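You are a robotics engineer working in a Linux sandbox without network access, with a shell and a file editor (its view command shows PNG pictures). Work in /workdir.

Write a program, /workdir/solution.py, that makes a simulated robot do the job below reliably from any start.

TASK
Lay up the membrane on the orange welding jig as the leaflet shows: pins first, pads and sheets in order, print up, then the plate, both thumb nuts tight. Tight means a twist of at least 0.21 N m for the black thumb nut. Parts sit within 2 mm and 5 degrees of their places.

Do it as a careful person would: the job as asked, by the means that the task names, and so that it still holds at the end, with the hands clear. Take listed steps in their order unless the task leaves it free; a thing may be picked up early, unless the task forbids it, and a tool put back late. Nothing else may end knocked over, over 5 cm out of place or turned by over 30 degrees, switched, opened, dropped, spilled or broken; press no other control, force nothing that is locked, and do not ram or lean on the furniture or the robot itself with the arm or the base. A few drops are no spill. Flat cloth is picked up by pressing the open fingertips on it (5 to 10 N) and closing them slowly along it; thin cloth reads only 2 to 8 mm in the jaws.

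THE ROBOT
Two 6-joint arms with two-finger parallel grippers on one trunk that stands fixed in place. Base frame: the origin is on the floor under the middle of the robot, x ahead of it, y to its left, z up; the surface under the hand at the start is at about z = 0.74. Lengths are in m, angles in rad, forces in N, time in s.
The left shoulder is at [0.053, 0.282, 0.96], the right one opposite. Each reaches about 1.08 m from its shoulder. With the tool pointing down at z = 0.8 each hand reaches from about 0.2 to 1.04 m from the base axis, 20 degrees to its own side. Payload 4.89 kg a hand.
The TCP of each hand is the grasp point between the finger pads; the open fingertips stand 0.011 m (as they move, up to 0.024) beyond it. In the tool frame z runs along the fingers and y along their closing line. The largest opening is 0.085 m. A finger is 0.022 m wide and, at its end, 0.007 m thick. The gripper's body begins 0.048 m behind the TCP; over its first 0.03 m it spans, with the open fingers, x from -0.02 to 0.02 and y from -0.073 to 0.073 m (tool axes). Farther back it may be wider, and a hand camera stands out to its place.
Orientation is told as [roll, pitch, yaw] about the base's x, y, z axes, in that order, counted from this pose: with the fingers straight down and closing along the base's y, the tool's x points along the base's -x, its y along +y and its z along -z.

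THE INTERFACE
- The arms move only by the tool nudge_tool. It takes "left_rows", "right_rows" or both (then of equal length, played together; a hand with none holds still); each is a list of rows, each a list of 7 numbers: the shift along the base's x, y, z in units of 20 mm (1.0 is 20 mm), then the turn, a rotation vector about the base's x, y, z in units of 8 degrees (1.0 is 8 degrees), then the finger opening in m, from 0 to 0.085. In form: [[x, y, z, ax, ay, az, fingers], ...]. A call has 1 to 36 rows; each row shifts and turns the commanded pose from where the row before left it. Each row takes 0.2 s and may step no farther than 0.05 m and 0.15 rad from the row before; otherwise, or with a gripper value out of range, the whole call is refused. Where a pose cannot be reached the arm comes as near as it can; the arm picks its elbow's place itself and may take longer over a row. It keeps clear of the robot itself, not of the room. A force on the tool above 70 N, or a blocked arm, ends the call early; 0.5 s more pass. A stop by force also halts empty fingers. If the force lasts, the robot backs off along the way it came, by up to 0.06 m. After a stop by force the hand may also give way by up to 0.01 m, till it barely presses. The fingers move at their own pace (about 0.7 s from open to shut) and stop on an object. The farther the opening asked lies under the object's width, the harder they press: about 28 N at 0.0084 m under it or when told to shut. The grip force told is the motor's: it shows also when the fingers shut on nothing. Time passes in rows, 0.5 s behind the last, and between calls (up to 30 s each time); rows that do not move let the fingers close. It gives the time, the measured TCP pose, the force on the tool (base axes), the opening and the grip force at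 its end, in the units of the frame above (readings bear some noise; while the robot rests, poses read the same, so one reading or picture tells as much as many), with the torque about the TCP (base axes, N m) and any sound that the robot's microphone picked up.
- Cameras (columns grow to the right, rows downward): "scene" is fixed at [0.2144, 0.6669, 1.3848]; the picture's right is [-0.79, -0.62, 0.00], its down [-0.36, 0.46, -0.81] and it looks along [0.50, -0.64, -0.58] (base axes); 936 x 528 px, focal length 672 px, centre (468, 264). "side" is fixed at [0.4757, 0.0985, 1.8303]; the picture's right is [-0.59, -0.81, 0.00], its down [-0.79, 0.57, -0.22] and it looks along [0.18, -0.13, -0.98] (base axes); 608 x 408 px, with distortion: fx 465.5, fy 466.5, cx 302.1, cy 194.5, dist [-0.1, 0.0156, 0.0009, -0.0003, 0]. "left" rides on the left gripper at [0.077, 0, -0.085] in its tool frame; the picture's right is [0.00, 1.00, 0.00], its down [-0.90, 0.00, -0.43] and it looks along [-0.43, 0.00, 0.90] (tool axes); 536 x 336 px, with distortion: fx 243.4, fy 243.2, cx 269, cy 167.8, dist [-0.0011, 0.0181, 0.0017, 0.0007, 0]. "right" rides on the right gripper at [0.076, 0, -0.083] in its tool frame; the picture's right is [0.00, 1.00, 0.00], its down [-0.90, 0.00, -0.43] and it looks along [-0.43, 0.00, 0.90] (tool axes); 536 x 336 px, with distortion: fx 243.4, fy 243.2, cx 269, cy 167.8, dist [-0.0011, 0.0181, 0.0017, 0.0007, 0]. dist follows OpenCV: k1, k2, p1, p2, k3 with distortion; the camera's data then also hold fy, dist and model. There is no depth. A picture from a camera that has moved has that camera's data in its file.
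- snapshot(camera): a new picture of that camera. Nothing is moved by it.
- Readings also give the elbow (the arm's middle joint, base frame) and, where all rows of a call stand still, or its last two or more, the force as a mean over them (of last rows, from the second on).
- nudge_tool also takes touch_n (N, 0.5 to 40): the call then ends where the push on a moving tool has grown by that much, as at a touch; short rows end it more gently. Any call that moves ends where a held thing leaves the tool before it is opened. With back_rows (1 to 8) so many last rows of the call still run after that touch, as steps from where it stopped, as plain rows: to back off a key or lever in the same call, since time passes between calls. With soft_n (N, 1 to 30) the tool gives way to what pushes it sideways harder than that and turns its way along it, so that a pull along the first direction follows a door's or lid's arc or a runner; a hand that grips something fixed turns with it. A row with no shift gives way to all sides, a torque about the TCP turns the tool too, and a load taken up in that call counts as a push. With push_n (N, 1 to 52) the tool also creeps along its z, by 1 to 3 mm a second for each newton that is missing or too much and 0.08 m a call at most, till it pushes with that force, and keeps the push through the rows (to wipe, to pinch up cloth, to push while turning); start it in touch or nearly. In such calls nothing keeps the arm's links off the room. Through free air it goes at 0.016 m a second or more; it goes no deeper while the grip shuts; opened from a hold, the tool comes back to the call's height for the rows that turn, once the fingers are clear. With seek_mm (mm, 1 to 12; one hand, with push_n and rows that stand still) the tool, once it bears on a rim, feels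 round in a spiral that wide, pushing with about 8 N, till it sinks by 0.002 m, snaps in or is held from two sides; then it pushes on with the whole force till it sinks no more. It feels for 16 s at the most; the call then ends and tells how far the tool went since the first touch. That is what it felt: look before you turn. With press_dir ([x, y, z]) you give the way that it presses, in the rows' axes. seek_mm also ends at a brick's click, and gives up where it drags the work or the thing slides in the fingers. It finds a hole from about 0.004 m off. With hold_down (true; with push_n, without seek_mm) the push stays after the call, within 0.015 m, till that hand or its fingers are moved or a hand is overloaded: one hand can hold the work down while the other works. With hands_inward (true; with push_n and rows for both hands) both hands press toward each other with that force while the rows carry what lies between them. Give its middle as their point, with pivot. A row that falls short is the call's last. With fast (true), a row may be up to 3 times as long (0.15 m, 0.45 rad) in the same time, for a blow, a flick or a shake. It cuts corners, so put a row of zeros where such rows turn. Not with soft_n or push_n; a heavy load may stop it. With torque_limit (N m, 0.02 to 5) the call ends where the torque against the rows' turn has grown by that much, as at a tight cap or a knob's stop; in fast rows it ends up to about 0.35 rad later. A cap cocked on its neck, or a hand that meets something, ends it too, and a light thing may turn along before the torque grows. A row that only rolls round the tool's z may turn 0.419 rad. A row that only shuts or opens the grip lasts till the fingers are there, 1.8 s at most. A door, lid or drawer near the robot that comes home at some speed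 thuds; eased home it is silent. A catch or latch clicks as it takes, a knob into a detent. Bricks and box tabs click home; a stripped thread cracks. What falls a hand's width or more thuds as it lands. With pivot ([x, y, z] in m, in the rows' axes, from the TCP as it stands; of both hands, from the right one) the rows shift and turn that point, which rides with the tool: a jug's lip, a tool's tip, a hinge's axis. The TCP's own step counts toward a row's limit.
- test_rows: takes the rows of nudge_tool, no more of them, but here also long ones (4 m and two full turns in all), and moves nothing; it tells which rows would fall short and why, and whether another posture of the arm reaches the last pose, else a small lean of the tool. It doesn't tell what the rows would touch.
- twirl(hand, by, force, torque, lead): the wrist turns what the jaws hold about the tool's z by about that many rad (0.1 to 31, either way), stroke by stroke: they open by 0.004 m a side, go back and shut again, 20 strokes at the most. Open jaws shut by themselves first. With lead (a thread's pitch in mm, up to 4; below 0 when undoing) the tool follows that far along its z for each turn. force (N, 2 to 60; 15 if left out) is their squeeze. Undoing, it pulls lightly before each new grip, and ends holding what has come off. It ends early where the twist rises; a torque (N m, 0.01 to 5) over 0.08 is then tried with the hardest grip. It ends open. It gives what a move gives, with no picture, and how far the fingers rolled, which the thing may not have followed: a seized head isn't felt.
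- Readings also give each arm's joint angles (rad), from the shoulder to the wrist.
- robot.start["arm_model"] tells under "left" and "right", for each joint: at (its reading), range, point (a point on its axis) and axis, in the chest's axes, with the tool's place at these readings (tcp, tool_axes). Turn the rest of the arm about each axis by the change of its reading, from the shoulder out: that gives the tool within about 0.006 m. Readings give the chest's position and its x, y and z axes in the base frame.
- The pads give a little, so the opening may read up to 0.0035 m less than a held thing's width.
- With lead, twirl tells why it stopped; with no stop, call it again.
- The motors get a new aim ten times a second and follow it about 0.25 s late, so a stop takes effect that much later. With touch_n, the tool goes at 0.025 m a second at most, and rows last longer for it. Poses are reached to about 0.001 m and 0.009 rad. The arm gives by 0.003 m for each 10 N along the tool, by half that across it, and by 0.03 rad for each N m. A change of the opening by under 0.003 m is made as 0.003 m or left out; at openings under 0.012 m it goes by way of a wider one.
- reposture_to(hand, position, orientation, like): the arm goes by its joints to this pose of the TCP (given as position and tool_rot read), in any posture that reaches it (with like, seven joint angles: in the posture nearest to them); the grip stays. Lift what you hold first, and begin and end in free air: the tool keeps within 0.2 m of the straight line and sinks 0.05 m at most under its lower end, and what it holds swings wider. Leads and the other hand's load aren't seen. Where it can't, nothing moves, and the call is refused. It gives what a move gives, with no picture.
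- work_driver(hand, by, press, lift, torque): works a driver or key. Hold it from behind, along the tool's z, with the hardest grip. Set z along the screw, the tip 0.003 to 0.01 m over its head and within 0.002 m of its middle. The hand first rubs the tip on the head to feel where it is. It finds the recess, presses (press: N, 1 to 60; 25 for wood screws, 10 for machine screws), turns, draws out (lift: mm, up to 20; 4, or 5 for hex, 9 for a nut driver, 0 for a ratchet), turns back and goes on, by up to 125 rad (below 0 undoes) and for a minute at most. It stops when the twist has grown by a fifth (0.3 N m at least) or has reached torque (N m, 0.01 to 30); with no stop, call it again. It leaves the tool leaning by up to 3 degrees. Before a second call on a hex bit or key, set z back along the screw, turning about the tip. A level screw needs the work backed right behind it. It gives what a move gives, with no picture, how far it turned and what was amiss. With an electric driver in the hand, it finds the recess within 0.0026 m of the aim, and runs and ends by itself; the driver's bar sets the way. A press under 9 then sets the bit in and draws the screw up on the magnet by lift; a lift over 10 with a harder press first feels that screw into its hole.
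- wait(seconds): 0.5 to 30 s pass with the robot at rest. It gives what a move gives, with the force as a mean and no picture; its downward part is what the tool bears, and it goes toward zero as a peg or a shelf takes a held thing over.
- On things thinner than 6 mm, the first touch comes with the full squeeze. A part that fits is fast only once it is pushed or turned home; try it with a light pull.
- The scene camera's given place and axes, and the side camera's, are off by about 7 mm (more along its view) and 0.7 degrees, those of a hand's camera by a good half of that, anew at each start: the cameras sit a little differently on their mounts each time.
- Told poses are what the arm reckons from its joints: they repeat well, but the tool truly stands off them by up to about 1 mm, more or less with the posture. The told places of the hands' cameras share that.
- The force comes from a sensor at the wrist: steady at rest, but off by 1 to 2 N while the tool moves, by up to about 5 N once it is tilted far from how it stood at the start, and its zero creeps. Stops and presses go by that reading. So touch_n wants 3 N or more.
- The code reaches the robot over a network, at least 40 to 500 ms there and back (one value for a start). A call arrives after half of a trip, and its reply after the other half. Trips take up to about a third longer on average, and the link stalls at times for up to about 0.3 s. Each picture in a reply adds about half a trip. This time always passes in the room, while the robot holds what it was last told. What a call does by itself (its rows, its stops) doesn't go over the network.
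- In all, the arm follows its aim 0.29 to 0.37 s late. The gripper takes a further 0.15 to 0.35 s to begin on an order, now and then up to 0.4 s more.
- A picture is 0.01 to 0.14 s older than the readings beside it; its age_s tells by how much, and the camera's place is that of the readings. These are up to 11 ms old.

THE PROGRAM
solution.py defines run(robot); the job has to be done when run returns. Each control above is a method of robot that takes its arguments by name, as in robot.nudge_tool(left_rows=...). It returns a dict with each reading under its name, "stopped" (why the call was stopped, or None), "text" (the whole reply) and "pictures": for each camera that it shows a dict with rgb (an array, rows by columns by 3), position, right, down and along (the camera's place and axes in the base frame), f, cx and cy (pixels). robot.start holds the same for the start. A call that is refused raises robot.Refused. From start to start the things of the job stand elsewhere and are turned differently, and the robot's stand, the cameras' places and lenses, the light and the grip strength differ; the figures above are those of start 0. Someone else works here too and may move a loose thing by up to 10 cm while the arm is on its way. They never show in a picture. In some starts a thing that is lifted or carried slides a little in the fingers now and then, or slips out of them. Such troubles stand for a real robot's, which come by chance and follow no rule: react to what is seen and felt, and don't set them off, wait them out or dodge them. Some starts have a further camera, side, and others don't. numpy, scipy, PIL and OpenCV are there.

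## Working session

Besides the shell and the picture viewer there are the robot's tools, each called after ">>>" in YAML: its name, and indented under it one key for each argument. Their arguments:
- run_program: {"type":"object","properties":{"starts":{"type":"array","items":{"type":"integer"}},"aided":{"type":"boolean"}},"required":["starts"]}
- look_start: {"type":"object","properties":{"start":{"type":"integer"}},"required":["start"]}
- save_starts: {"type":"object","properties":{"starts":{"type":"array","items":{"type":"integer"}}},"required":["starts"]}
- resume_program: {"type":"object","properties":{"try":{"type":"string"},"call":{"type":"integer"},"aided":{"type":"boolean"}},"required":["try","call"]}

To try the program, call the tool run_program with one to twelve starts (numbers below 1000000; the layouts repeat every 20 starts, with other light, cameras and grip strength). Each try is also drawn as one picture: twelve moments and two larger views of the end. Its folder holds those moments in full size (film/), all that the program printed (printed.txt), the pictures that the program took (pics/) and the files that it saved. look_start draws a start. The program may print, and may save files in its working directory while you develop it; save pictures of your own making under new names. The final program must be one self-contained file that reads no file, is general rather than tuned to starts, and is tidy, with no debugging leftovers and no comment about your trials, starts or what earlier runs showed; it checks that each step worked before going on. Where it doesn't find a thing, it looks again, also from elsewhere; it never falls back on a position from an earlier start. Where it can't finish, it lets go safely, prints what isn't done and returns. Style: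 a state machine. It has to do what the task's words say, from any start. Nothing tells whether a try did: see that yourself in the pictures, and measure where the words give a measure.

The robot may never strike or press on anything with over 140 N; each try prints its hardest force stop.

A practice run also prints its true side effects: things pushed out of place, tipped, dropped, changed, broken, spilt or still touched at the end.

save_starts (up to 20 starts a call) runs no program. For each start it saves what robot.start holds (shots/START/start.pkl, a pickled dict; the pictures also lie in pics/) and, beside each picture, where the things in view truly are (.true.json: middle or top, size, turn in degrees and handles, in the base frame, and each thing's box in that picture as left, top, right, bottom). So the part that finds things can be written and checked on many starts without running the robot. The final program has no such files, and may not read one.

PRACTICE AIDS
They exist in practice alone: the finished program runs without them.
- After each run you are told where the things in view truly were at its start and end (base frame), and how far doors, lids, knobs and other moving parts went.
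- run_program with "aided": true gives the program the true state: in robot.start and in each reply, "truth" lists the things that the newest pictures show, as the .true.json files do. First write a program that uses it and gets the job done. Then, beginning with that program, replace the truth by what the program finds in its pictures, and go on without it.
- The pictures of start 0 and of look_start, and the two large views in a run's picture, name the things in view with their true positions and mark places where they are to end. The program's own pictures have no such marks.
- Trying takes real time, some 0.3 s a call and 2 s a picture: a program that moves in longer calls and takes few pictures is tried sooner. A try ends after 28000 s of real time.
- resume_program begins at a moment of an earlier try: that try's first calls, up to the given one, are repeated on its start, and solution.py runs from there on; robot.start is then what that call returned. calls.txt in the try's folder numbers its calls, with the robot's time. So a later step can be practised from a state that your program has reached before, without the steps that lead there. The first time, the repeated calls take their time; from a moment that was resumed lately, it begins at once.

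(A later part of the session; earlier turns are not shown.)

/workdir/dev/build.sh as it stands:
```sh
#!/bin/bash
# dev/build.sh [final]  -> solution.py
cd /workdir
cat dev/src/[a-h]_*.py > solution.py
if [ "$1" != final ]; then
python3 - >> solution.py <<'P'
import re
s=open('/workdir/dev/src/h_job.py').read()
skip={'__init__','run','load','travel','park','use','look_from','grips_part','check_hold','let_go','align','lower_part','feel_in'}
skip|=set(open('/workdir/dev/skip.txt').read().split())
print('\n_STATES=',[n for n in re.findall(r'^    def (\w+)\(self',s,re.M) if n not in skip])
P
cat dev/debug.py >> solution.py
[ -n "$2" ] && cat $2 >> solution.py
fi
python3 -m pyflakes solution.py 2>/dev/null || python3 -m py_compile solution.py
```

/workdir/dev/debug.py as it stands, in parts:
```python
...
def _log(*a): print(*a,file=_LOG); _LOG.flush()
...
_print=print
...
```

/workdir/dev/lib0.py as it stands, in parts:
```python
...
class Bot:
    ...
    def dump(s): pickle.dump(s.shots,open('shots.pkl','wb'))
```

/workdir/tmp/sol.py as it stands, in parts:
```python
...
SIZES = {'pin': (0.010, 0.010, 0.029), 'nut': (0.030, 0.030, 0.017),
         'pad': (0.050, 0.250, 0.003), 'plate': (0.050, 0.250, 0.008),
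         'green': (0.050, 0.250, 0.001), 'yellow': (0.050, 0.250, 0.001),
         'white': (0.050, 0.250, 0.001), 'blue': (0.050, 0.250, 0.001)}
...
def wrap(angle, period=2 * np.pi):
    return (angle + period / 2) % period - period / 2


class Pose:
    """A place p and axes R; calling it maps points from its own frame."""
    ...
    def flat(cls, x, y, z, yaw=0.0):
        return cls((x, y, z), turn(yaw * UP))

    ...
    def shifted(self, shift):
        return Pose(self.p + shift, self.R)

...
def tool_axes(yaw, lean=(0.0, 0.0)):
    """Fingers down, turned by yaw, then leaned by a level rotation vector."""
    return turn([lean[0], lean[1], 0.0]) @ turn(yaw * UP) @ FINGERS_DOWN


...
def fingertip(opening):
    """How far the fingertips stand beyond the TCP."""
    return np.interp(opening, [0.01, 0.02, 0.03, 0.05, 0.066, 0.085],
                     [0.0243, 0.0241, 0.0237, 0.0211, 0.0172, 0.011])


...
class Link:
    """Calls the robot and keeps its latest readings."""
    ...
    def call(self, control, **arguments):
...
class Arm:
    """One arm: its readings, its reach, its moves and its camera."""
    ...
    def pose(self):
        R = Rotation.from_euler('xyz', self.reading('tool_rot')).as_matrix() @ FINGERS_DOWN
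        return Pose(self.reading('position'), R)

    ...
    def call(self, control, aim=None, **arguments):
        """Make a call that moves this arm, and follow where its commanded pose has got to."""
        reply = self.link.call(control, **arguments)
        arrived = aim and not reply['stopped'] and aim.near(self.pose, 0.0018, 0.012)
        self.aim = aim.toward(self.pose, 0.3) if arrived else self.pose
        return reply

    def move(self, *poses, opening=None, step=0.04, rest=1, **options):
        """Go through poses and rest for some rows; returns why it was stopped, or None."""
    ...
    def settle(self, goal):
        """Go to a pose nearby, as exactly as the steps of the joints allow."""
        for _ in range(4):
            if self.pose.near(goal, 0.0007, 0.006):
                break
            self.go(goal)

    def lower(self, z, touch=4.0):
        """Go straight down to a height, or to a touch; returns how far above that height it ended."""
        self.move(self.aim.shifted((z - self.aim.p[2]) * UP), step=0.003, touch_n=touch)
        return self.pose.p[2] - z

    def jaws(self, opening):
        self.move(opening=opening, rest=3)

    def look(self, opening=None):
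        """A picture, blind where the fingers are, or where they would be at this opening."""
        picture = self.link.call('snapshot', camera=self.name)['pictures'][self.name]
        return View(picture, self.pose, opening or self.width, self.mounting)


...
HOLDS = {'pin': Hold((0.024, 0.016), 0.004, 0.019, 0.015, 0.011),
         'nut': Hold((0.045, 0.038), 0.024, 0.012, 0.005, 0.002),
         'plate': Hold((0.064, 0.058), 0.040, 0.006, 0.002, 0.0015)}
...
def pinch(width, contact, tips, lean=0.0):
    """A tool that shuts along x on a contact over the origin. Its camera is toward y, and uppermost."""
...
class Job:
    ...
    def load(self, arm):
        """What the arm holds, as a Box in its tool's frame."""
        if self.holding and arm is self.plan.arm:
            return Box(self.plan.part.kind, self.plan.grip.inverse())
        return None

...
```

```bash
cd /workdir; for s in 41 47 51 52 53 54 55 57; do echo "--- $s"; grep -n "left the tool\|TROUBLE\|thud" runs/013_start$s/log.txt | sed 's/nudge_tool //; s/, /,/g' | cut -c1-100 | head -8; grep "inhand" runs/013_start$s/log.txt | awk '{print}' | sed 's/truth.*yaw/yaw/' | grep -v "share 0.00" | cut -c1-120 | awk 'NR%3==1' | head -12; done
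```

```text
--- 41
451:!! TROUBLE the left arm was unable to reach its aim
489:!! TROUBLE the left arm was unable to reach its aim
527:!! TROUBLE the left arm was unable to reach its aim
565:!! TROUBLE the left arm was unable to reach its aim
603:!! TROUBLE the left arm was unable to reach its aim
641:!! TROUBLE the left arm was unable to reach its aim
679:!! TROUBLE the left arm was unable to reach its aim
717:!! TROUBLE the left arm was unable to reach its aim
   inhand share 0.84 n 86 d [ 0.9  0.5 -1.6] rot [-0.67 -0.02  0.28] yaw -90.0 tilt 0 err [ 1.  -0.5  0.1]
   inhand share 0.81 n 92 d [ 0.7  0.2 -0.6] rot [ 0.3  -0.01  0.07] yaw -90.0 tilt 0 err [ 0.8 -0.5  1.3]
   inhand share 0.72 n 81 d [0.2 0.1 0. ] rot [-0.17  0.08  0.1 ] yaw -90.0 tilt 0 err [ 0.6 -0.2  1.7]
   inhand share 0.83 n 104 d [ 0.2 -0.1  0.6] rot [ 0.11 -0.05 -0.09] yaw -90.0 tilt 0 err [-0.9 -0.4 -0.2]
   inhand share 0.75 n 102 d [ 0.   0.1 -0. ] rot [ 0.15  0.   -0.04] yaw -90.0 tilt 0 err [-0.8 -1.4 -1.1]
   inhand share 0.79 n 89 d [-0.3  0.2 -0.6] rot [-0.49  0.07 -0.01] yaw -90.0 tilt 1 err [ 0.5 -0.2  2.2]
   inhand share 0.85 n 99 d [ 0.1 -0.4 -0.5] rot [0.11 0.04 0.09] yaw -90.0 tilt 0 err [-0.2 -1.7 -0.3]
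   inhand share 0.91 n 100 d [ 0.8  0.5 -0.2] rot [-0.39  0.14  0.  ] yaw -90.0 tilt 0 err [ 0.6 -0.4  1.3]
--- 47
   inhand share 0.74 n 71 d [ 0.2  0.5 -1.8] rot [-0.56  0.02 -0.05] yaw -90.0 tilt 0 err [0.2 0.9 0.1]
   inhand share 0.71 n 67 d [0.  0.1 0.9] rot [ 0.41 -0.05  0.07] yaw -90.0 tilt 1 err [-0.2  1.2  0.7]
   inhand share 0.84 n 89 d [-0.  -0.1  0.4] rot [-0.04 -0.01 -0.  ] yaw -90.0 tilt 1 err [-0.3  1.2  1. ]
   inhand share 0.90 n 97 d [ 0.3 -0.4 -0.3] rot [-0.18  0.01 -0.04] yaw -90.0 tilt 0 err [1.1 0.2 0.2]
   inhand share 0.89 n 93 d [ 0.2  0.1 -0.2] rot [-0.09 -0.05 -0.03] yaw -90.0 tilt 1 err [ 0.4  1.4 -0.3]
   inhand share 0.85 n 88 d [0.7 0.5 0.1] rot [-0.33 -0.09  0.1 ] yaw -90.0 tilt 1 err [1.1 0.1 0.8]
   inhand share 0.88 n 84 d [ 0.5  0.9 -0.7] rot [-1.01 -0.16  0.17] yaw -90.0 tilt 0 err [ 0.3  1.2 -0.7]
   inhand share 0.90 n 85 d [1.1 0.1 0. ] rot [ 0.72  0.03 -0.1 ] yaw -90.0 tilt 0 err [0.6 0.7 0. ]
   inhand share 0.87 n 81 d [-0.   0.2  0.1] rot [-0.06 -0.01 -0.  ] yaw -90.0 tilt 1 err [1.2 0.9 0.5]
   inhand share 0.44 n 16 d [ 0.2  1.8 -0. ] rot [0. 0. 0.] yaw 138.0 tilt 0 err [0.1 0.4 0.7]
--- 51
242:!! TROUBLE the green is not in the jaws
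278:!! TROUBLE no green is in sight
312:!! TROUBLE no green is in sight
346:!! TROUBLE no green is in sight
380:!! TROUBLE no green is in sight
414:!! TROUBLE no green is in sight
448:!! TROUBLE no green is in sight
482:!! TROUBLE no green is in sight
   inhand share 0.91 n 101 d [ 0.3  0.  -2.7] rot [ 2.54  0.05 -0.13] yaw -90.0 tilt 2 err [ 0.8 -0.6 -0.3]
   inhand share 0.93 n 114 d [ 0.3 -0.2 -0. ] rot [ 0.01 -0.07 -0.11] yaw -90.0 tilt 0 err [ 0.5 -0.7  0.2]
--- 52
319:!! TROUBLE the green does not go over the studs
   inhand share 0.76 n 78 d [ 0.7 -0.  -2.1] rot [-0.18  0.02  0.11] yaw -90.0 tilt 0 err [0.2 0.8 0.2]
   inhand share 0.88 n 127 d [  1.  -10.9 -10.6] rot [-14.67  -0.43  -0.58] yaw -91.0 tilt 16 err [0.6 0.8 0. ]
   inhand share 0.60 n 94 d [-0.3 -1.2  0.5] rot [-12.38  -0.34   0.34] yaw -90.0 tilt 12 err [ 1.  18.1 -2.4]
   inhand share 0.57 n 86 d [0.4 1.6 1.2] rot [-0.5  -0.01 -0.04] yaw -90.0 tilt 0 err [ 0.4 16.4  0.5]
   inhand share 0.59 n 90 d [ 0.   4.4 -0.2] rot [-0.16 -0.08  0.06] yaw -90.0 tilt 0 err [ 0.3 15.1  1.1]
   inhand share 0.60 n 89 d [-0.2 -2.3  1.6] rot [-0.64  0.13  0.05] yaw -90.0 tilt 1 err [0.4 7.4 0.7]
   inhand share 0.58 n 89 d [0.1 0.6 1.4] rot [-0.67 -0.05 -0.08] yaw -90.0 tilt 0 err [ 0.5 16.1  0.8]
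   inhand share 0.59 n 91 d [-0.1  3.6  0. ] rot [ 0.16 -0.09  0.17] yaw -90.0 tilt 0 err [ 0.1 18.5  1.4]
   inhand share 0.85 n 87 d [-0.1  0.4 -0.7] rot [-0.36 -0.01  0.01] yaw -90.0 tilt 0 err [0.2 1.2 0.5]
   inhand share 0.94 n 96 d [-0.1  0.1 -0.2] rot [-0.27  0.    0.01] yaw -90.0 tilt 0 err [ 0.  -0.1 -0.2]
   inhand share 0.82 n 94 d [-0.2 -0.2  0.3] rot [-0.22  0.01 -0.12] yaw -90.0 tilt 1 err [ 0.2 -0.6 -0.9]
   inhand share 0.81 n 81 d [ 0.2 -0.2  0.5] rot [ 0.62 -0.02 -0.02] yaw -90.0 tilt 1 err [-0.  -0.2  1.5]
--- 53
185:   229 l n=7 {} p=[0.7332,0.3838,0.8456] rot=[-0.002,-0.002,1.585] F=[0.4,-0.1,0.0] T=[-0.02,0.0
186:!! TROUBLE the left arm was stopped in row 7 (left hand): the held thing left the tool; the comm
379:!! TROUBLE no blue is in sight
424:!! TROUBLE no blue is in sight
469:!! TROUBLE no blue is in sight
514:!! TROUBLE no blue is in sight
559:!! TROUBLE no blue is in sight
   inhand share 0.69 n 69 d [ 0.3 -0.1 -0.4] rot [-0.24  0.06  0.28] yaw -90.0 tilt 0 err [0.3 0.6 0.4]
   inhand share 0.89 n 94 d [ 0.4  0.  -0. ] rot [-0.05 -0.09  0.37] yaw -89.0 tilt 0 err [ 0.6  1.  -0.4]
   inhand share 0.86 n 91 d [-0. -0. -0.] rot [-0.02 -0.04  0.  ] yaw -90.0 tilt 0 err [-0.1  1.2 -0. ]
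   inhand share 0.95 n 106 d [-0.3 -0.1 -0.1] rot [-0.08 -0.02  0.02] yaw -90.0 tilt 1 err [0.5 0.1 0.2]
   inhand share 0.90 n 107 d [ 0.  -0.1 -1. ] rot [0.58 0.02 0.03] yaw -90.0 tilt 0 err [ 0.6 -0.3 -0.5]
--- 54
191:!! TROUBLE the pad is not in the jaws
242:!! TROUBLE the pad is not in the jaws
293:!! TROUBLE the pad is not in the jaws
345:!! TROUBLE the pad is not in the jaws
398:!! TROUBLE the pad is not in the jaws
450:!! TROUBLE the pad is not in the jaws
501:!! TROUBLE the pad is not in the jaws
552:!! TROUBLE the pad is not in the jaws
   inhand share 0.89 n 101 d [ 0.1 -0.3  0.2] rot [ 0.02 -0.14 -0.34] yaw -90.0 tilt 0 err [0.3 0.2 1.1]
--- 55
149:!! TROUBLE no pin is in sight
194:!! TROUBLE no pin is in sight
228:!! TROUBLE no pin is in sight
272:!! TROUBLE no pin is in sight
317:!! TROUBLE no pin is in sight
351:!! TROUBLE no pin is in sight
--- 57
479:!! TROUBLE the nut is not seen down on the plate
542:!! TROUBLE the nut does not go onto its stud
575:!! TROUBLE the nut does not go onto its stud
608:!! TROUBLE the nut does not go onto its stud
646:!! TROUBLE the nut does not go onto its stud
682:!! TROUBLE the nut does not go onto its stud
715:!! TROUBLE the nut does not go onto its stud
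748:!! TROUBLE the nut does not go onto its stud
   inhand share 0.74 n 81 d [1.1 0.1 0. ] rot [ 0.31  0.   -0.13] yaw -90.0 tilt 0 err [ 2.  -0.2  0.8]
   inhand share 0.93 n 112 d [ 0.3 -0.5 -1. ] rot [ 0.17  0.01 -0.05] yaw -90.0 tilt 0 err [ 0.6 -0.1 -0.8]
   inhand share 0.91 n 100 d [-0.1 -0.5 -1.4] rot [-0.49 -0.14 -0.43] yaw -90.0 tilt 0 err [ 0.8 -0.7 -0. ]
   inhand share 0.90 n 108 d [ 0.4 -0.4 -0.6] rot [ 0.04 -0.02 -0.07] yaw -90.0 tilt 0 err [0.5 0.3 0.8]
   inhand share 0.90 n 110 d [-0.   0.2 -0.3] rot [0.2  0.07 0.03] yaw -90.0 tilt 0 err [ 0.4  0.7 -0.4]
   inhand share 0.82 n 87 d [-0.2  0.  -0.3] rot [ 0.08 -0.04 -0.01] yaw -90.0 tilt 0 err [0.7 0.8 0.9]
   inhand share 0.93 n 99 d [ 0.4 -1.1 -0.2] rot [ 0.5   0.09 -0.07] yaw -90.0 tilt 0 err [ 0.4 -0.4 -1. ]
   inhand share 0.92 n 81 d [ 0.4 -0.1 -1.1] rot [-0.64 -0.07 -0.37] yaw -90.0 tilt 0 err [ 0.2  0.4 -0.5]
   inhand share 0.47 n 17 d [ 0.1 -0.1 -0. ] rot [0. 0. 0.] yaw -28.0 tilt 0 err [ 1.2 -0.7  0.7]
   inhand share 0.39 n 14 d [-0.1  0.7 -0. ] rot [0. 0. 0.] yaw -113.0 tilt 0 err [ 0.2 -0.6  0.9]
   inhand share 0.44 n 16 d [ 0.1  0.  -0. ] rot [0. 0. 0.] yaw -125.0 tilt 0 err [ 0.8 -0.9  0.8]
   inhand share 0.47 n 17 d [-0.   0.6 -0. ] rot [0. 0. 0.] yaw -126.0 tilt 0 err [ 1.1 -0.5  1.1]
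```

```bash
cd /workdir; W=170 tmp/lg 013_start47 "step 4 choose" 0 48
```

```text
== 261 step 4 choose
   plan green [ 0.8137 -0.2772  0.769 ]  right c0.2 o0.064 ang[89.  0.  0.] -> seat [0.6696 0.018  0.7712] ang[90.  0.  0.] truth [0.814,-0.278,0.768] yaw -91.0 tilt 0 er
== 261 step 4 inspect
   263 r n=8 {} p=[0.7845,-0.2577,0.8565] rot=[0.0,-0.005,1.558] F=[-0.1,0.2,0.9] T=[-0.02,-0.01,-0.02] w=0.0852 0.0 
   look #54
   265 r n=3 {} p=[0.8532,-0.2981,0.8568] rot=[0.0,-0.003,1.558] F=[-0.4,-0.8,0.4] T=[0.12,-0.06,0.0] w=0.0852 0.1 
   look #55
   266 r n=2 {} p=[0.813,-0.3073,0.8561] rot=[-0.002,-0.003,1.558] F=[0.5,0.8,0.0] T=[-0.11,0.08,0.0] w=0.0852 0.1 
   look #56
   plan green [ 0.8139 -0.277   0.7696]  right c0.2 o0.064 ang[89. -0.  0.] -> seat [0.6696 0.018  0.7712] ang[90.  0.  0.] truth [0.814,-0.278,0.768] yaw -91.0 tilt 0 er
== 266 step 4 pick
   268 r n=2 {} p=[0.8135,-0.307,0.8364] rot=[0.0,-0.003,1.558] F=[0.7,-0.1,0.7] T=[0.0,0.09,0.01] w=0.064 0.0 
   269 r n=2 {} p=[0.8131,-0.3073,0.797] rot=[-0.002,0.002,1.559] F=[-0.1,0.4,0.6] T=[-0.06,-0.01,-0.01] w=0.064 0.2 
   270 r n=2 {} p=[0.8132,-0.3072,0.797] rot=[-0.002,0.002,1.559] F=[0.0,0.5,0.7] T=[-0.08,0.01,0.0] w=0.064 0.0 
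   272 r n=7 {'touch_n': 5.0} p=[0.8132,-0.3071,0.7825] rot=[-0.002,0.002,1.559] F=[0.3,0.4,0.1] T=[-0.06,0.04,0.01] w=0.064 0.1 
   274 r n=3 {} p=[0.8132,-0.307,0.7827] rot=[-0.002,0.002,1.559] F=[0.4,0.5,0.3] T=[-0.09,0.06,0.0] w=0.05 17.2 
   277 r n=7 {} p=[0.8136,-0.3065,0.8449] rot=[-0.002,0.002,1.559] F=[0.2,0.5,0.2] T=[-0.1,0.03,-0.01] w=0.05 17.4 
== 277 step 4 lay_layer
   281 r n=16 {} p=[0.6689,-0.0114,0.8455] rot=[0.002,0.0,1.574] F=[0.4,0.2,-0.4] T=[-0.04,0.05,-0.01] w=0.05 17.6 
   look #57
   inhand share 0.87 n 92 d [-0.3  0.3 -4.1] rot [-3.51 -0.04  0.18] truth [0.669,0.018,0.827] yaw -90.0 tilt 4 err [-0.5  0.9  1.8]
   284 r n=2 {} p=[0.6698,-0.0131,0.8199] rot=[0.004,-0.059,1.574] F=[-0.5,-0.6,0.5] T=[0.07,-0.06,0.0] w=0.05 17.9 
   look #58
   inhand share 0.88 n 93 d [ 0.2 -0.  -0.4] rot [-0.5  -0.06  0.03] truth [0.67,0.017,0.804] yaw -90.0 tilt 1 err [-0.5  1.1  0.6]
   289 r n=10 {'touch_n': 6.0} p=[0.67,-0.0129,0.7948] rot=[0.003,-0.058,1.574] F=[-0.5,0.2,-0.1] T=[-0.05,-0.06,-0.02] w=0.05 17.1 
   look #59
   inhand share 0.84 n 89 d [-0.  -0.1  0.4] rot [-0.04 -0.01 -0.  ] truth [0.67,0.017,0.779] yaw -90.0 tilt 1 err [-0.3  1.2  1. ]
   293 r n=3 {} p=[0.67,-0.0129,0.7949] rot=[0.003,-0.058,1.574] F=[-0.5,0.4,0.3] T=[-0.07,-0.07,-0.01] w=0.058 0.1 
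   295 r n=4 {} p=[0.6696,-0.0132,0.8374] rot=[0.003,-0.058,1.574] F=[-0.1,-0.2,0.3] T=[0.01,-0.02,-0.02] w=0.058 0.0 
== 295 step 4 check_layer
   296 r n=2 {} p=[0.6695,-0.0171,0.8608] rot=[0.0,-0.005,1.574] F=[-0.4,-0.4,0.0] T=[0.05,-0.05,0.0] w=0.0848 0.0 
   look #60
   298 r n=2 {} p=[0.6693,0.0181,0.8365] rot=[0.0,0.0,1.574] F=[-0.5,-1.0,-0.1] T=[0.13,-0.08,-0.01] w=0.0148 0.0 
   302 r n=16 {'touch_n': 4.0} p=[0.6698,0.0184,0.796] rot=[0.0,0.0,1.574] F=[0.2,-0.5,1.2] T=[0.03,0.05,0.01] w=0.0148 0.0 stopped in row 16 (right hand): the force on t
   303 r n=3 {} p=[0.6696,0.0185,0.8363] rot=[0.0,0.0,1.574] F=[0.2,-0.4,0.1] T=[0.05,0.04,0.0] w=0.0148 0.0 
== 303 step 4 next_step
== 303 step 5 choose
   plan yellow [0.8148 0.3106 0.7692]  left c0.4 o0.064 ang[91.  0.  0.] -> seat [0.6708 0.0177 0.7721] ang[90.  0.  0.] truth [0.814,0.31,0.768] yaw -89.0 tilt 0 err [0.
== 303 step 5 inspect
   306 r n=13 {} p=[0.4596,-0.4314,0.9801] rot=[0.0,-0.006,0.0] F=[0.7,0.6,-0.3] T=[-0.08,0.1,0.0] w=0.0148 0.0 
   310 l n=12 {} p=[0.7847,0.3295,0.8561] rot=[0.0,-0.004,1.587] F=[0.2,0.5,0.1] T=[-0.08,0.03,0.0] w=0.0852 0.1 
   look #61
   311 l n=3 {} p=[0.8551,0.2905,0.8563] rot=[0.0,-0.004,1.585] F=[-0.2,0.4,0.1] T=[-0.08,-0.01,0.0] w=0.0852 0.0 
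   look #62
   312 l n=2 {} p=[0.8157,0.2803,0.8564] rot=[-0.002,-0.004,1.585] F=[0.0,0.4,-1.0] T=[-0.06,0.0,0.01] w=0.0852 0.0 
   look #63
   plan yellow [0.815  0.311  0.7689]  left c0.4 o0.064 ang[91.  0. -0.] -> seat [0.6708 0.0177 0.7721] ang[90.  0.  0.] truth [0.814,0.31,0.768] yaw -89.0 tilt 0 err [1.
== 312 step 5 pick
   315 l n=2 {} p=[0.8155,0.2814,0.8366] rot=[-0.002,-0.004,1.585] F=[-1.2,-0.2,0.2] T=[0.01,-0.17,0.03] w=0.064 0.1 
```

```bash
cd /workdir; head -5 runs/014_start72/calls.txt | cut -c1-200; grep -n "left the tool" runs/014_start72/calls.txt | cut -c1-200;  grep -n -A4 "left the tool" runs/014_start72/log.txt | cut -c1-200; grep -n "left the tool" runs/014_start74/calls.txt | cut -c1-200; wc -l runs/014_start72/calls.txt; ls shots | head -30; cat dev/e6.py
```

```text
1 2.6 s nudge_tool
2 5.2 s nudge_tool
3 5.5 s snapshot
4 6.9 s nudge_tool
5 10.2 s nudge_tool
18:   237 l nudge_tool n=3 {} p=[0.488, 0.147, 0.8693] rot=[0.004, -0.003, 0.0] F=[0.0, -0.3, -0.2] T=[0.02, 0.02, 0.04] w=0.0234 0.4 heard: thud | stopped in row 3 (left hand): the held thing left th
19:lift 8 nut F24.5 k6 dt 10.5 dev [117.  44. -97.] tilt 168 yaw 89.0 at [0.605, 0.191, 0.752] w 0.0234 stopped in row 3 (left hand): the held thing left the tool; the commanded pose is now the measur
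20-   landed [0.609, 0.202, 0.749] 180 145.0 from [0.488, 0.147, 0.749]
21-   251 r nudge_tool n=8 {'touch_n': 5} p=[0.7649, -0.2564, 0.7807] rot=[0.0, 0.005, -1.586] F=[0.3, 0.1, 0.8] T=[-0.02, 0.04, 0.03] w=0.064 0.0 
22-   271 r nudge_tool n=15 {'touch_n': 4} p=[0.7646, -0.2561, 0.7829] rot=[0.0, -0.005, -1.587] F=[0.1, 0.6, 3.3] T=[-0.29, 0.14, -0.04] w=0.05 20.3 
23-   280 r nudge_tool n=8 {'touch_n': 5} p=[0.764, -0.2559, 0.7804] rot=[0.002, 0.005, -1.586] F=[0.7, 0.0, 0.8] T=[0.01, 0.09, 0.04] w=0.064 0.0 
327 runs/014_start72/calls.txt
0
1
10
11
12
13
14
15
16
17
18
19
2
3
4
5
6
7
8
9
J=np.array([0.570,0.017])
def settle(b,h,p,R,tol=0.0003):
    p=np.array(p); b.go(h,p,R)
    for i in range(4):
        e=p-b.pos(h); er=Rot.from_matrix(R@b.rot(h).T).as_rotvec()
        if np.abs(e[:2]).max()<tol and np.abs(er).max()<0.003: break
        b.go(h,b.cmd[h][0]+0.7*e,Rot.from_rotvec(0.7*er).as_matrix()@b.cmd[h][1])
def park(b,h):
    s=1 if h=='left' else -1
    b.go(h,np.r_[b.cmd[h][0][:2],0.9]); b.go(h,[0.55,0.4*s,0.95])

def full(b): print('   >>',[l for l in b.last['text'].split('\n') if not l.startswith(('left_','right_','chest','time_s'))], {k:v for k,v in b.last.items() if not k.startswith(('left_','right_','chest','time_s','text','pictures','truth','stopped'))})
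def run(robot):
    b=Bot(robot)
    for h,c,s in (('left',[0.805,0.235],1),('right',[0.399,-0.318],-1)):
        o='right' if h=='left' else 'left'
        if abs(b.pos(o)[1])<0.3: park(b,o)
        R=rpy(0,0,-s*np.pi/2)
        b.go(h,c+[0.86],R,w=0.045); b.go(h,c+[0.81],R); b.snap(h); settle(b,h,c+[0.7685],R); b.snap(h); b.go(h,w=0.024,hold=3); b.note(h,'grip'); b.snap(h)
        b.go(h,c+[0.86]); q=J+[0,0.108*s]; b.go(h,np.r_[q,0.86]); settle(b,h,np.r_[q,0.832],R); b.snap(h); b.tell('nut')
        b.go(h,np.r_[b.cmd[h][0][:2],0.815],step=0.002,touch_n=4); b.note(h,'on'); b.snap(h); b.tell('nut')
        for i in range(3):
            b.last=robot.twirl(hand=h,by=31,lead=1.25,torque=0.3); b.sync(h); b.note(h,'twirl'); full(b); b.snap(h); b.tell('nut')
            if b.last['stopped']: break
        b.go(h,w=0.045,hold=2); b.go(h,np.r_[b.cmd[h][0][:2],0.86]); b.snap(h)
    b.dump()
```

```bash
cd /workdir; awk '$2>235 && $2<243' runs/014_start72/calls.txt; grep -B1 "^lift 14 nut" runs/014_start74/log.txt | cut -c1-60; 
cat > dev/x3.py <<'E'

def run(robot):
    global _VERBOSE; _VERBOSE=True
    _print(sorted(robot.start.keys()))
    if 'arm_model' not in robot.start:
        s0=pickle.load(open('/workdir/shots/0/start.pkl','rb')); robot.start['arm_model']=s0['arm_model']
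    link=Link(robot); A={n:Arm(link,n) for n in ('left','right')}
    class J0: step=0
    _ST['job']=J0
    def truth(name,p=None,key=None):
        T=[t for t in _ST['truth'] if name in t['name']]
        return min(T,key=key or (lambda t:np.linalg.norm(np.array(t['centre'])-p)))
    def park(a): a.move(a.aim.shifted((0,0,max(0,0.9-a.aim.p[2]))),Pose((0.46,0.48*a.side,0.98),tool_axes(0)))
    for a in A.values(): park(a)
    link.call('snapshot',camera='scene')
    J=np.array([0.620,0.017,0.74])
    try:
        a=A['left']; t=truth('nut',np.array([0.609,0.202,0.749])); _log(t)
        p=np.array(t['centre'])-(0,0,0.0085); h=HOLDS['nut']; g=pinch(0.03,h.contact,h.tips); tool=Pose.flat(*p,np.pi/2)*g
        a.move(tool.shifted((0,0,0.10)),opening=0.085); a.look(); a.move(tool.shifted((0.03,0,0.05))); a.look()
        a.move(tool.shifted((0,0,0.04)),opening=0.045); a.lower(tool.p[2],5); a.jaws(h.squeeze); a.look()
        a.move(tool.shifted((0,0,0.08))); on=Pose.flat(J[0],J[1]+0.108,0.805,np.pi/2)*g
        a.move(on.shifted((0,0,0.01))); a.move(on); a.settle(on); a.lower(on.p[2]-0.015,4); _log(truth('nut',a.pose.p))
        for i in range(2):
            a.call('twirl',hand='left',by=12,lead=1.25,torque=0.3); a.look(); _log(truth('nut',a.pose.p))
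        a.jaws(0.045); a.move(a.aim.shifted((0,0,0.06))); a.look(); _log(truth('nut',a.pose.p))
        # the other nut, upright, for comparison
        t=truth('nut',key=lambda t:t['tilt']); _log(t); park(a); a=A['left' if t['centre'][1]>0 else 'right']
        tool=Pose.flat(*np.array(t['centre'])-(0,0,0.0085),np.pi/2)*g; a.move(tool.shifted((0,0,0.10)),opening=0.085); a.look(); a.move(tool.shifted((0.03,0,0.05))); a.look(); park(a)
        # layers onto the bench
        for kind,hand,where in (('green','right',J+(-0.14,-0.12,0)),('pad','left',J+(-0.14,0.16,0))):
            a=A[hand]; park(A['left' if hand=='right' else 'right']); link.call('snapshot',camera='scene')
            t=truth(kind,J+(0.1,0.3*a.side,0)); S=SIZES[kind]
            part=Pose.flat(*np.array(t['centre'])-(0,0,S[2]/2),np.radians(wrap(t['yaw']+90,180))); g=pinch(0.05,0,-0.008).shifted((0,0.025,0)); tool=part*g
            a.move(tool.shifted((0,0,0.10)),opening=0.064); a.move(tool.shifted((0,0,0.02))); a.lower(tool.p[2],5); a.jaws(0.046); a.move(tool.shifted((0,0,0.07)),step=0.015)
            to=Pose(where)*g; a.move(to.shifted((0,0,0.1))); a.move(to.shifted((0,0,0.012))); a.jaws(0.064); a.move(to.shifted((0,0,0.06))); a.look()
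            for tips,opening,push in ((0.0015,0.058,0),(0.0007,0.058,0),(0.0002,0.056,0),(0,0.058,3),(0,0.058,8),(0,0.064,15)):
                t=truth(kind,where); _log('try',tips,opening,push,t)
                part=Pose.flat(*t['centre'][:2],0.74,np.radians(wrap(t['yaw']+90,180))); tool=part*pinch(0.05,0,0.0)
                a.move(tool.shifted((0,0,0.015)),opening=opening); a.settle(tool.shifted((0,0,0.015))); a.lower(tool.p[2]-0.004,3.0)
                floor=a.pose.p[2]+fingertip(0.05)-fingertip(opening)
                if push:
                    a.move(rest=3,push_n=push); a.move(opening=0.046,rest=6,push_n=push)
                else:
                    a.move(a.aim.shifted((0,0,floor+tips-a.aim.p[2]))); a.jaws(0.046)
                _log(truth(kind,where)); a.move(a.aim.shifted((0,0,0.015)),step=0.004); t=truth(kind,where); _log('RESULT',t['centre'],t['tilt'],a.width); a.look()
                a.move(a.aim.shifted((0,0,-0.011)),step=0.004); a.jaws(0.064); a.move(a.aim.shifted((0,0,0.03)))
        for a in A.values(): park(a)
    finally:
        pickle.dump(dict(shots=_SH,jigs={}),open('data.pkl','wb'))
E
dev/build.sh dev dev/x3.py
```

```text
122 235.5 s nudge_tool
123 236.9 s nudge_tool
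124 238.8 s nudge_tool
125 240.2 s nudge_tool
   378 r nudge_tool n=3 {} p=[0.9097, -0.3242, 0.8697] rot=[
lift 14 nut F18.5 k2 dt 4.1 dev [ 14.  -1. -95.] tilt 65 yaw
```

>>> resume_program:
  try: "014_start72"
  call: 125
  aided: true

```text
start 72: the program ran to its end; ended at 604 s after 169 calls; force stops 0; side effects: none; picture: runs/015_start72/film.png
truly, at the start (base frame, m): silicone pad middle [0.682, 0.314, 0.769], turned -89.0 degrees; green circuit sheet middle [0.764, -0.278, 0.768], turned -91.0 degrees; yellow spacer sheet middle [0.764, 0.31, 0.768], turned -89.0 degrees; white circuit sheet middle [0.6, -0.276, 0.768], turned -91.0 degrees; blue face sheet middle [0.6, 0.312, 0.768], turned -89.0 degrees; silicone pad middle [0.682, -0.28, 0.769], turned -91.0 degrees; pressure plate middle [0.8, 0.025, 0.744], turned -97.0 degrees; register pin middle [0.431, 0.272, 0.754], turned -3.0 degrees; register pin middle [0.73, 0.017, 0.758], turned -90.0 degrees; register pin middle [0.844, -0.155, 0.754], turned 142.0 degrees; black thumb nut middle [0.488, 0.147, 0.749], turned 98.0 degrees; black thumb nut middle [0.856, -0.26, 0.749], turned -121.0 degrees; keycap middle [0.617, 0.52, 0.751], turned -85.0 degrees; keycap middle [0.664, 0.522, 0.751], turned -91.0 degrees; keycap middle [0.715, 0.523, 0.751], turned -88.0 degrees; keycap middle [0.763, 0.521, 0.751], turned -88.0 degrees
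truly, at the end (base frame, m): silicone pad middle [0.481, 0.178, 0.741], turned -90.0 degrees; green circuit sheet middle [0.484, -0.103, 0.74], turned -90.0 degrees; yellow spacer sheet middle [0.764, 0.31, 0.768], turned -89.0 degrees; white circuit sheet middle [0.6, -0.276, 0.768], turned -91.0 degrees; blue face sheet middle [0.611, 0.314, 0.768], turned -79.0 degrees; silicone pad middle [0.682, -0.28, 0.769], turned -91.0 degrees; pressure plate middle [0.8, 0.025, 0.744], turned -97.0 degrees; register pin middle [0.431, 0.272, 0.754], turned -3.0 degrees; register pin middle [0.73, 0.017, 0.758], turned -90.0 degrees; register pin middle [0.844, -0.155, 0.754], turned 142.0 degrees; black thumb nut middle [0.609, 0.201, 0.749], turned 145.0 degrees; black thumb nut middle [0.856, -0.26, 0.749], turned -121.0 degrees; keycap middle [0.617, 0.52, 0.751], turned -85.0 degrees; keycap middle [0.615, 0.574, 0.751], turned -91.0 degrees; keycap middle [0.664, 0.522, 0.751], turned -91.0 degrees; keycap middle [0.615, 0.624, 0.751], turned -93.0 degrees
['arm_model', 'chest axes', 'chest position', "left joints allow a turn about the tool's z of", 'left_elbow', 'left_gripper_force', 'left_gripper_width', 'left_joint angles', 'left_position', 'left_tool_rot', 'left_wrist_force', 'left_wrist_torque', 'pictures', 'right_elbow', 'right_gripper_force', 'right_gripper_width', 'right_joint angles', 'right_position', 'right_tool_rot', 'right_wrist_force', 'right_wrist_torque', 'stopped', 'text', 'time_s', 'truth']
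```

```bash
cd /workdir; sed 's/nudge_tool //; s/, /,/g; s/the commanded pose is now the measured one//' runs/015_start72/log.txt | cut -c1-260 | head -60; grep -n "^try\|RESULT" runs/015_start72/log.txt | cut -c1-200
```

```text
   243 l n=11 {} p=[0.4599,0.4801,0.9801] rot=[0.0,0.002,0.0] F=[0.0,-0.5,-0.1] T=[0.07,-0.01,0.04] w=0.0448 0.0 
   245 r n=2 {} p=[0.4602,-0.4797,0.9804] rot=[0.0,0.005,0.0] F=[0.2,0.5,0.1] T=[-0.06,0.02,0.01] w=0.064 0.1 
{'name': 'black thumb nut','centre': [0.609,0.202,0.749],'size': [0.03,0.03,0.017],'yaw': 145.0,'tilt': 180,'foot_top_z': [0.74,0.757]}
   248 l n=10 {} p=[0.6091,0.2016,0.8692] rot=[0.004,0.002,0.0] F=[-0.2,-0.2,-0.1] T=[0.03,-0.01,0.03] w=0.0847 0.0 
   look #0
   250 l n=3 {} p=[0.6398,0.2021,0.8191] rot=[0.002,0.002,0.0] F=[0.2,-0.5,-0.1] T=[0.05,0.03,0.04] w=0.0847 0.1 
   look #1
   252 l n=2 {} p=[0.6095,0.2021,0.8096] rot=[0.002,0.002,0.0] F=[0.3,-0.2,0.1] T=[0.03,0.04,0.05] w=0.0448 0.1 
   255 l n=15 {'touch_n': 5} p=[0.6094,0.2019,0.7905] rot=[0.004,0.002,0.002] F=[-0.4,-0.6,1.9] T=[0.07,0.01,0.05] w=0.0448 0.2 stopped in row 9 (left hand): the force on the tool changed by as much as was asked; the commanded pose now lies on the row's line,a
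   257 l n=3 {} p=[0.6096,0.2023,0.7909] rot=[-0.003,0.004,0.001] F=[-0.4,-0.9,0.9] T=[0.03,-0.02,0.04] w=0.0234 0.0 
   look #2
   259 l n=3 {} p=[0.6093,0.2025,0.849] rot=[-0.003,0.004,0.001] F=[-0.1,-0.4,-0.4] T=[0.06,-0.02,0.03] w=0.0234 0.0 
   261 l n=3 {} p=[0.6201,0.1245,0.8436] rot=[-0.002,0.004,0.0] F=[0.0,-0.2,-0.3] T=[0.02,0.03,0.03] w=0.0234 0.1 
   262 l n=2 {} p=[0.62,0.1247,0.8334] rot=[-0.003,0.004,0.001] F=[-0.1,-0.3,0.0] T=[0.02,-0.01,0.05] w=0.0234 0.0 
   264 l n=6 {'touch_n': 4} p=[0.6205,0.1245,0.8189] rot=[-0.003,0.004,0.001] F=[-0.1,-0.2,-0.3] T=[0.01,-0.01,0.05] w=0.0234 0.0 
{'name': 'black thumb nut','centre': [0.609,0.201,0.749],'size': [0.03,0.03,0.017],'yaw': 145.0,'tilt': 180,'foot_top_z': [0.74,0.757]}
   300 l twirl n=0 {'hand': 'left','by': 12,'lead': 1.25,'torque': 0.3} p=[0.6183,0.1258,0.8195] rot=[0.009,0.0,-0.321] F=[0.0,0.1,-0.2] T=[-0.02,0.0,0.03] w=0.0143 0.1 fingers rolled: 3.002 | strokes: 5 | stopped: the twist at the wrist rose to the torque ask
   look #3
{'name': 'black thumb nut','centre': [0.609,0.201,0.749],'size': [0.03,0.03,0.017],'yaw': 145.0,'tilt': 180,'foot_top_z': [0.74,0.757]}
   333 l twirl n=0 {'hand': 'left','by': 12,'lead': 1.25,'torque': 0.3} p=[0.6209,0.1249,0.8197] rot=[0.016,0.0,-0.37] F=[-0.1,-0.5,0.0] T=[0.07,0.0,0.04] w=0.014 0.0 fingers rolled: 2.635 | strokes: 4 | stopped: the twist at the wrist rose to the torque asked
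   look #4
{'name': 'black thumb nut','centre': [0.609,0.201,0.749],'size': [0.03,0.03,0.017],'yaw': 145.0,'tilt': 180,'foot_top_z': [0.74,0.757]}
   335 l n=3 {} p=[0.6209,0.1249,0.8197] rot=[0.016,0.0,-0.37] F=[0.1,-0.4,-0.1] T=[0.05,0.01,0.04] w=0.0451 0.0 
   337 l n=3 {} p=[0.6209,0.1249,0.8793] rot=[0.016,0.0,-0.37] F=[0.0,-0.3,-0.5] T=[0.05,0.01,0.01] w=0.0451 0.0 
   look #5
{'name': 'black thumb nut','centre': [0.609,0.201,0.749],'size': [0.03,0.03,0.017],'yaw': 145.0,'tilt': 180,'foot_top_z': [0.74,0.757]}
{'name': 'black thumb nut','centre': [0.856,-0.26,0.749],'size': [0.03,0.03,0.017],'yaw': -121.0,'tilt': 0,'foot_top_z': [0.74,0.757]}
   341 l n=12 {} p=[0.4601,0.4798,0.9802] rot=[-0.003,0.0,-0.004] F=[0.0,-0.4,-0.3] T=[0.05,-0.01,0.03] w=0.0451 0.0 
   344 r n=13 {} p=[0.8556,-0.2601,0.87] rot=[-0.002,0.005,0.0] F=[-0.1,-0.3,0.5] T=[0.02,-0.02,0.01] w=0.0847 0.1 
   look #6
   346 r n=3 {} p=[0.8859,-0.2599,0.8198] rot=[-0.002,0.005,0.0] F=[0.1,0.1,0.4] T=[-0.02,-0.01,0.03] w=0.0847 0.0 
   look #7
   351 r n=17 {} p=[0.4596,-0.4794,0.9811] rot=[0.0,0.001,0.0] F=[1.0,0.0,0.1] T=[0.02,0.12,0.01] w=0.0847 0.0 
   352 l n=2 {} p=[0.46,0.4796,0.9802] rot=[-0.003,0.002,-0.004] F=[0.0,-0.4,-0.1] T=[0.06,0.0,0.05] w=0.0451 0.1 
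   356 r n=12 {} p=[0.7644,-0.2527,0.8808] rot=[-0.002,0.0,-1.588] F=[0.0,0.3,0.4] T=[-0.05,-0.03,0.02] w=0.064 0.1 
   358 r n=4 {} p=[0.7644,-0.253,0.8011] rot=[0.0,0.0,-1.588] F=[0.1,0.0,1.2] T=[0.01,0.01,0.03] w=0.064 0.2 
   360 r n=8 {'touch_n': 5} p=[0.7645,-0.253,0.7806] rot=[0.0,0.0,-1.588] F=[0.4,0.0,0.8] T=[-0.02,0.05,0.04] w=0.064 0.1 
   363 r n=3 {} p=[0.7646,-0.253,0.7808] rot=[0.0,0.0,-1.588] F=[0.3,0.2,1.5] T=[0.04,0.06,0.03] w=0.05 20.1 
   365 r n=6 {} p=[0.7643,-0.253,0.851] rot=[0.0,0.0,-1.588] F=[-0.2,0.3,-0.3] T=[-0.02,-0.04,0.02] w=0.05 20.0 
   368 r n=10 {} p=[0.4801,-0.0787,0.8532] rot=[0.0,0.0,-1.571] F=[0.9,-0.1,0.0] T=[0.02,0.11,0.02] w=0.05 20.5 
   370 r n=4 {} p=[0.4801,-0.0784,0.7652] rot=[0.002,0.0,-1.571] F=[0.6,0.0,0.6] T=[-0.02,0.07,0.03] w=0.05 20.6 
   372 r n=3 {} p=[0.4801,-0.0785,0.7652] rot=[0.0,0.0,-1.571] F=[0.6,0.1,0.8] T=[-0.02,0.06,0.03] w=0.064 0.2 
   373 r n=3 {} p=[0.4797,-0.0782,0.8137] rot=[0.002,0.0,-1.571] F=[0.3,0.1,0.0] T=[-0.02,0.01,0.02] w=0.064 0.0 
   look #8
try 0.0015 0.058 0 {'name': 'green circuit sheet','centre': [0.481,-0.103,0.74],'size': [0.25,0.05,0.001],'yaw': -90.0,'tilt': 0,'foot_top_z': [0.74,0.741]}
   376 r n=2 {} p=[0.4809,-0.0922,0.7765] rot=[0.0,0.0,-1.571] F=[0.3,0.1,1.0] T=[-0.03,0.06,0.03] w=0.0581 0.0 
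   378 r n=8 {'touch_n': 3.0} p=[0.4811,-0.0921,0.7592] rot=[0.0,-0.002,-1.571] F=[0.9,0.1,1.4] T=[0.01,0.09,0.05] w=0.0581 0.1 stopped in row 8 (right hand): the force on the tool changed by as much as was asked; the commanded pose now lies on the row's line,
   379 r n=2 {} p=[0.4811,-0.0923,0.7622] rot=[0.0,0.0,-1.571] F=[0.5,0.1,0.2] T=[-0.01,0.06,0.0] w=0.0581 0.1 
   381 r n=3 {} p=[0.4809,-0.0923,0.7625] rot=[0.0,0.0,-1.571] F=[0.8,0.2,0.1] T=[-0.03,0.11,0.0] w=0.0458 0.0 
{'name': 'green circuit sheet','centre': [0.481,-0.103,0.74],'size': [0.25,0.05,0.001],'yaw': -90.0,'tilt': 0,'foot_top_z': [0.74,0.741]}
   383 r n=5 {} p=[0.4807,-0.0923,0.7776] rot=[0.0,0.0,-1.571] F=[0.4,-0.3,-0.2] T=[0.03,0.04,0.01] w=0.0458 0.1 
RESULT [0.481,-0.103,0.74] 0 0.0458
   look #9
   385 r n=4 {} p=[0.4805,-0.0923,0.7667] rot=[0.0,0.0,-1.571] F=[0.5,0.0,0.8] T=[0.01,0.04,0.02] w=0.0458 0.0 
   388 r n=3 {} p=[0.4805,-0.0924,0.7667] rot=[0.0,0.0,-1.571] F=[0.3,-0.2,0.3] T=[0.03,0.01,0.02] w=0.064 0.0 
   389 r n=2 {} p=[0.4808,-0.0924,0.7973] rot=[0.002,0.0,-1.571] F=[0.5,-0.1,-0.2] T=[0.0,0.07,0.01] w=0.064 0.0 
try 0.0007 0.058 0 {'name': 'green circuit sheet','centre': [0.481,-0.103,0.74],'size': [0.25,0.05,0.001],'yaw': -90.0,'tilt': 0,'foot_top_z': [0.74,0.741]}
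   391 r n=2 {} p=[0.4808,-0.0923,0.776] rot=[0.0,0.0,-1.571] F=[0.5,0.2,0.5] T=[-0.04,0.06,0.03] w=0.0581 0.0 
   393 r n=8 {'touch_n': 3.0} p=[0.4813,-0.0919,0.7591] rot=[0.0,-0.002,-1.571] F=[0.6,0.6,1.3] T=[-0.07,0.07,0.04] w=0.0581 0.1 stopped in row 8 (right hand): the force on the tool changed by as much as was asked; the commanded pose now lies on the row's line
   395 r n=2 {} p=[0.4808,-0.0919,0.762] rot=[0.0,0.0,-1.571] F=[-0.1,-0.4,0.2] T=[0.04,-0.03,0.01] w=0.0581 0.1 
45:try 0.0015 0.058 0 {'name': 'green circuit sheet', 'centre': [0.481, -0.103, 0.74], 'size': [0.25, 0.05, 0.001], 'yaw': -90.0, 'tilt': 0, 'foot_top_z': [0.74, 0.741]}
52:RESULT [0.481, -0.103, 0.74] 0 0.0458
57:try 0.0007 0.058 0 {'name': 'green circuit sheet', 'centre': [0.481, -0.103, 0.74], 'size': [0.25, 0.05, 0.001], 'yaw': -90.0, 'tilt': 0, 'foot_top_z': [0.74, 0.741]}
64:RESULT [0.481, -0.103, 0.74] 0 0.0458
69:try 0.0002 0.056 0 {'name': 'green circuit sheet', 'centre': [0.481, -0.103, 0.74], 'size': [0.25, 0.05, 0.001], 'yaw': -90.0, 'tilt': 0, 'foot_top_z': [0.74, 0.741]}
77:RESULT [0.482, -0.103, 0.74] 0 0.0458
82:try 0 0.058 3 {'name': 'green circuit sheet', 'centre': [0.482, -0.103, 0.74], 'size': [0.25, 0.05, 0.001], 'yaw': -90.0, 'tilt': 0, 'foot_top_z': [0.74, 0.741]}
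89:RESULT [0.482, -0.102, 0.74] 0 0.0458
94:try 0 0.058 8 {'name': 'green circuit sheet', 'centre': [0.482, -0.102, 0.74], 'size': [0.25, 0.05, 0.001], 'yaw': -90.0, 'tilt': 0, 'foot_top_z': [0.74, 0.741]}
101:RESULT [0.484, -0.102, 0.74] 0 0.0465
106:try 0 0.064 15 {'name': 'green circuit sheet', 'centre': [0.484, -0.102, 0.74], 'size': [0.25, 0.05, 0.001], 'yaw': -90.0, 'tilt': 0, 'foot_top_z': [0.74, 0.741]}
114:RESULT [0.484, -0.103, 0.74] 0 0.0448
130:try 0.0015 0.058 0 {'name': 'silicone pad', 'centre': [0.48, 0.178, 0.741], 'size': [0.25, 0.05, 0.003], 'yaw': -90.0, 'tilt': 0, 'foot_top_z': [0.74, 0.743]}
137:RESULT [0.48, 0.178, 0.741] 0 0.0458
142:try 0.0007 0.058 0 {'name': 'silicone pad', 'centre': [0.48, 0.178, 0.741], 'size': [0.25, 0.05, 0.003], 'yaw': -90.0, 'tilt': 0, 'foot_top_z': [0.74, 0.743]}
150:RESULT [0.48, 0.178, 0.741] 0 0.0458
155:try 0.0002 0.056 0 {'name': 'silicone pad', 'centre': [0.48, 0.178, 0.741], 'size': [0.25, 0.05, 0.003], 'yaw': -90.0, 'tilt': 0, 'foot_top_z': [0.74, 0.743]}
164:RESULT [0.48, 0.178, 0.757] 0 0.05
169:try 0 0.058 3 {'name': 'silicone pad', 'centre': [0.48, 0.178, 0.741], 'size': [0.25, 0.05, 0.003], 'yaw': -90.0, 'tilt': 0, 'foot_top_z': [0.74, 0.743]}
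176:RESULT [0.48, 0.178, 0.756] 0 0.05
181:try 0 0.058 8 {'name': 'silicone pad', 'centre': [0.48, 0.178, 0.741], 'size': [0.25, 0.05, 0.003], 'yaw': -90.0, 'tilt': 0, 'foot_top_z': [0.74, 0.743]}
189:RESULT [0.48, 0.178, 0.753] 0 0.05
194:try 0 0.064 15 {'name': 'silicone pad', 'centre': [0.48, 0.178, 0.741], 'size': [0.25, 0.05, 0.003], 'yaw': -90.0, 'tilt': 0, 'foot_top_z': [0.74, 0.743]}
202:RESULT [0.481, 0.178, 0.752] 0 0.05
```

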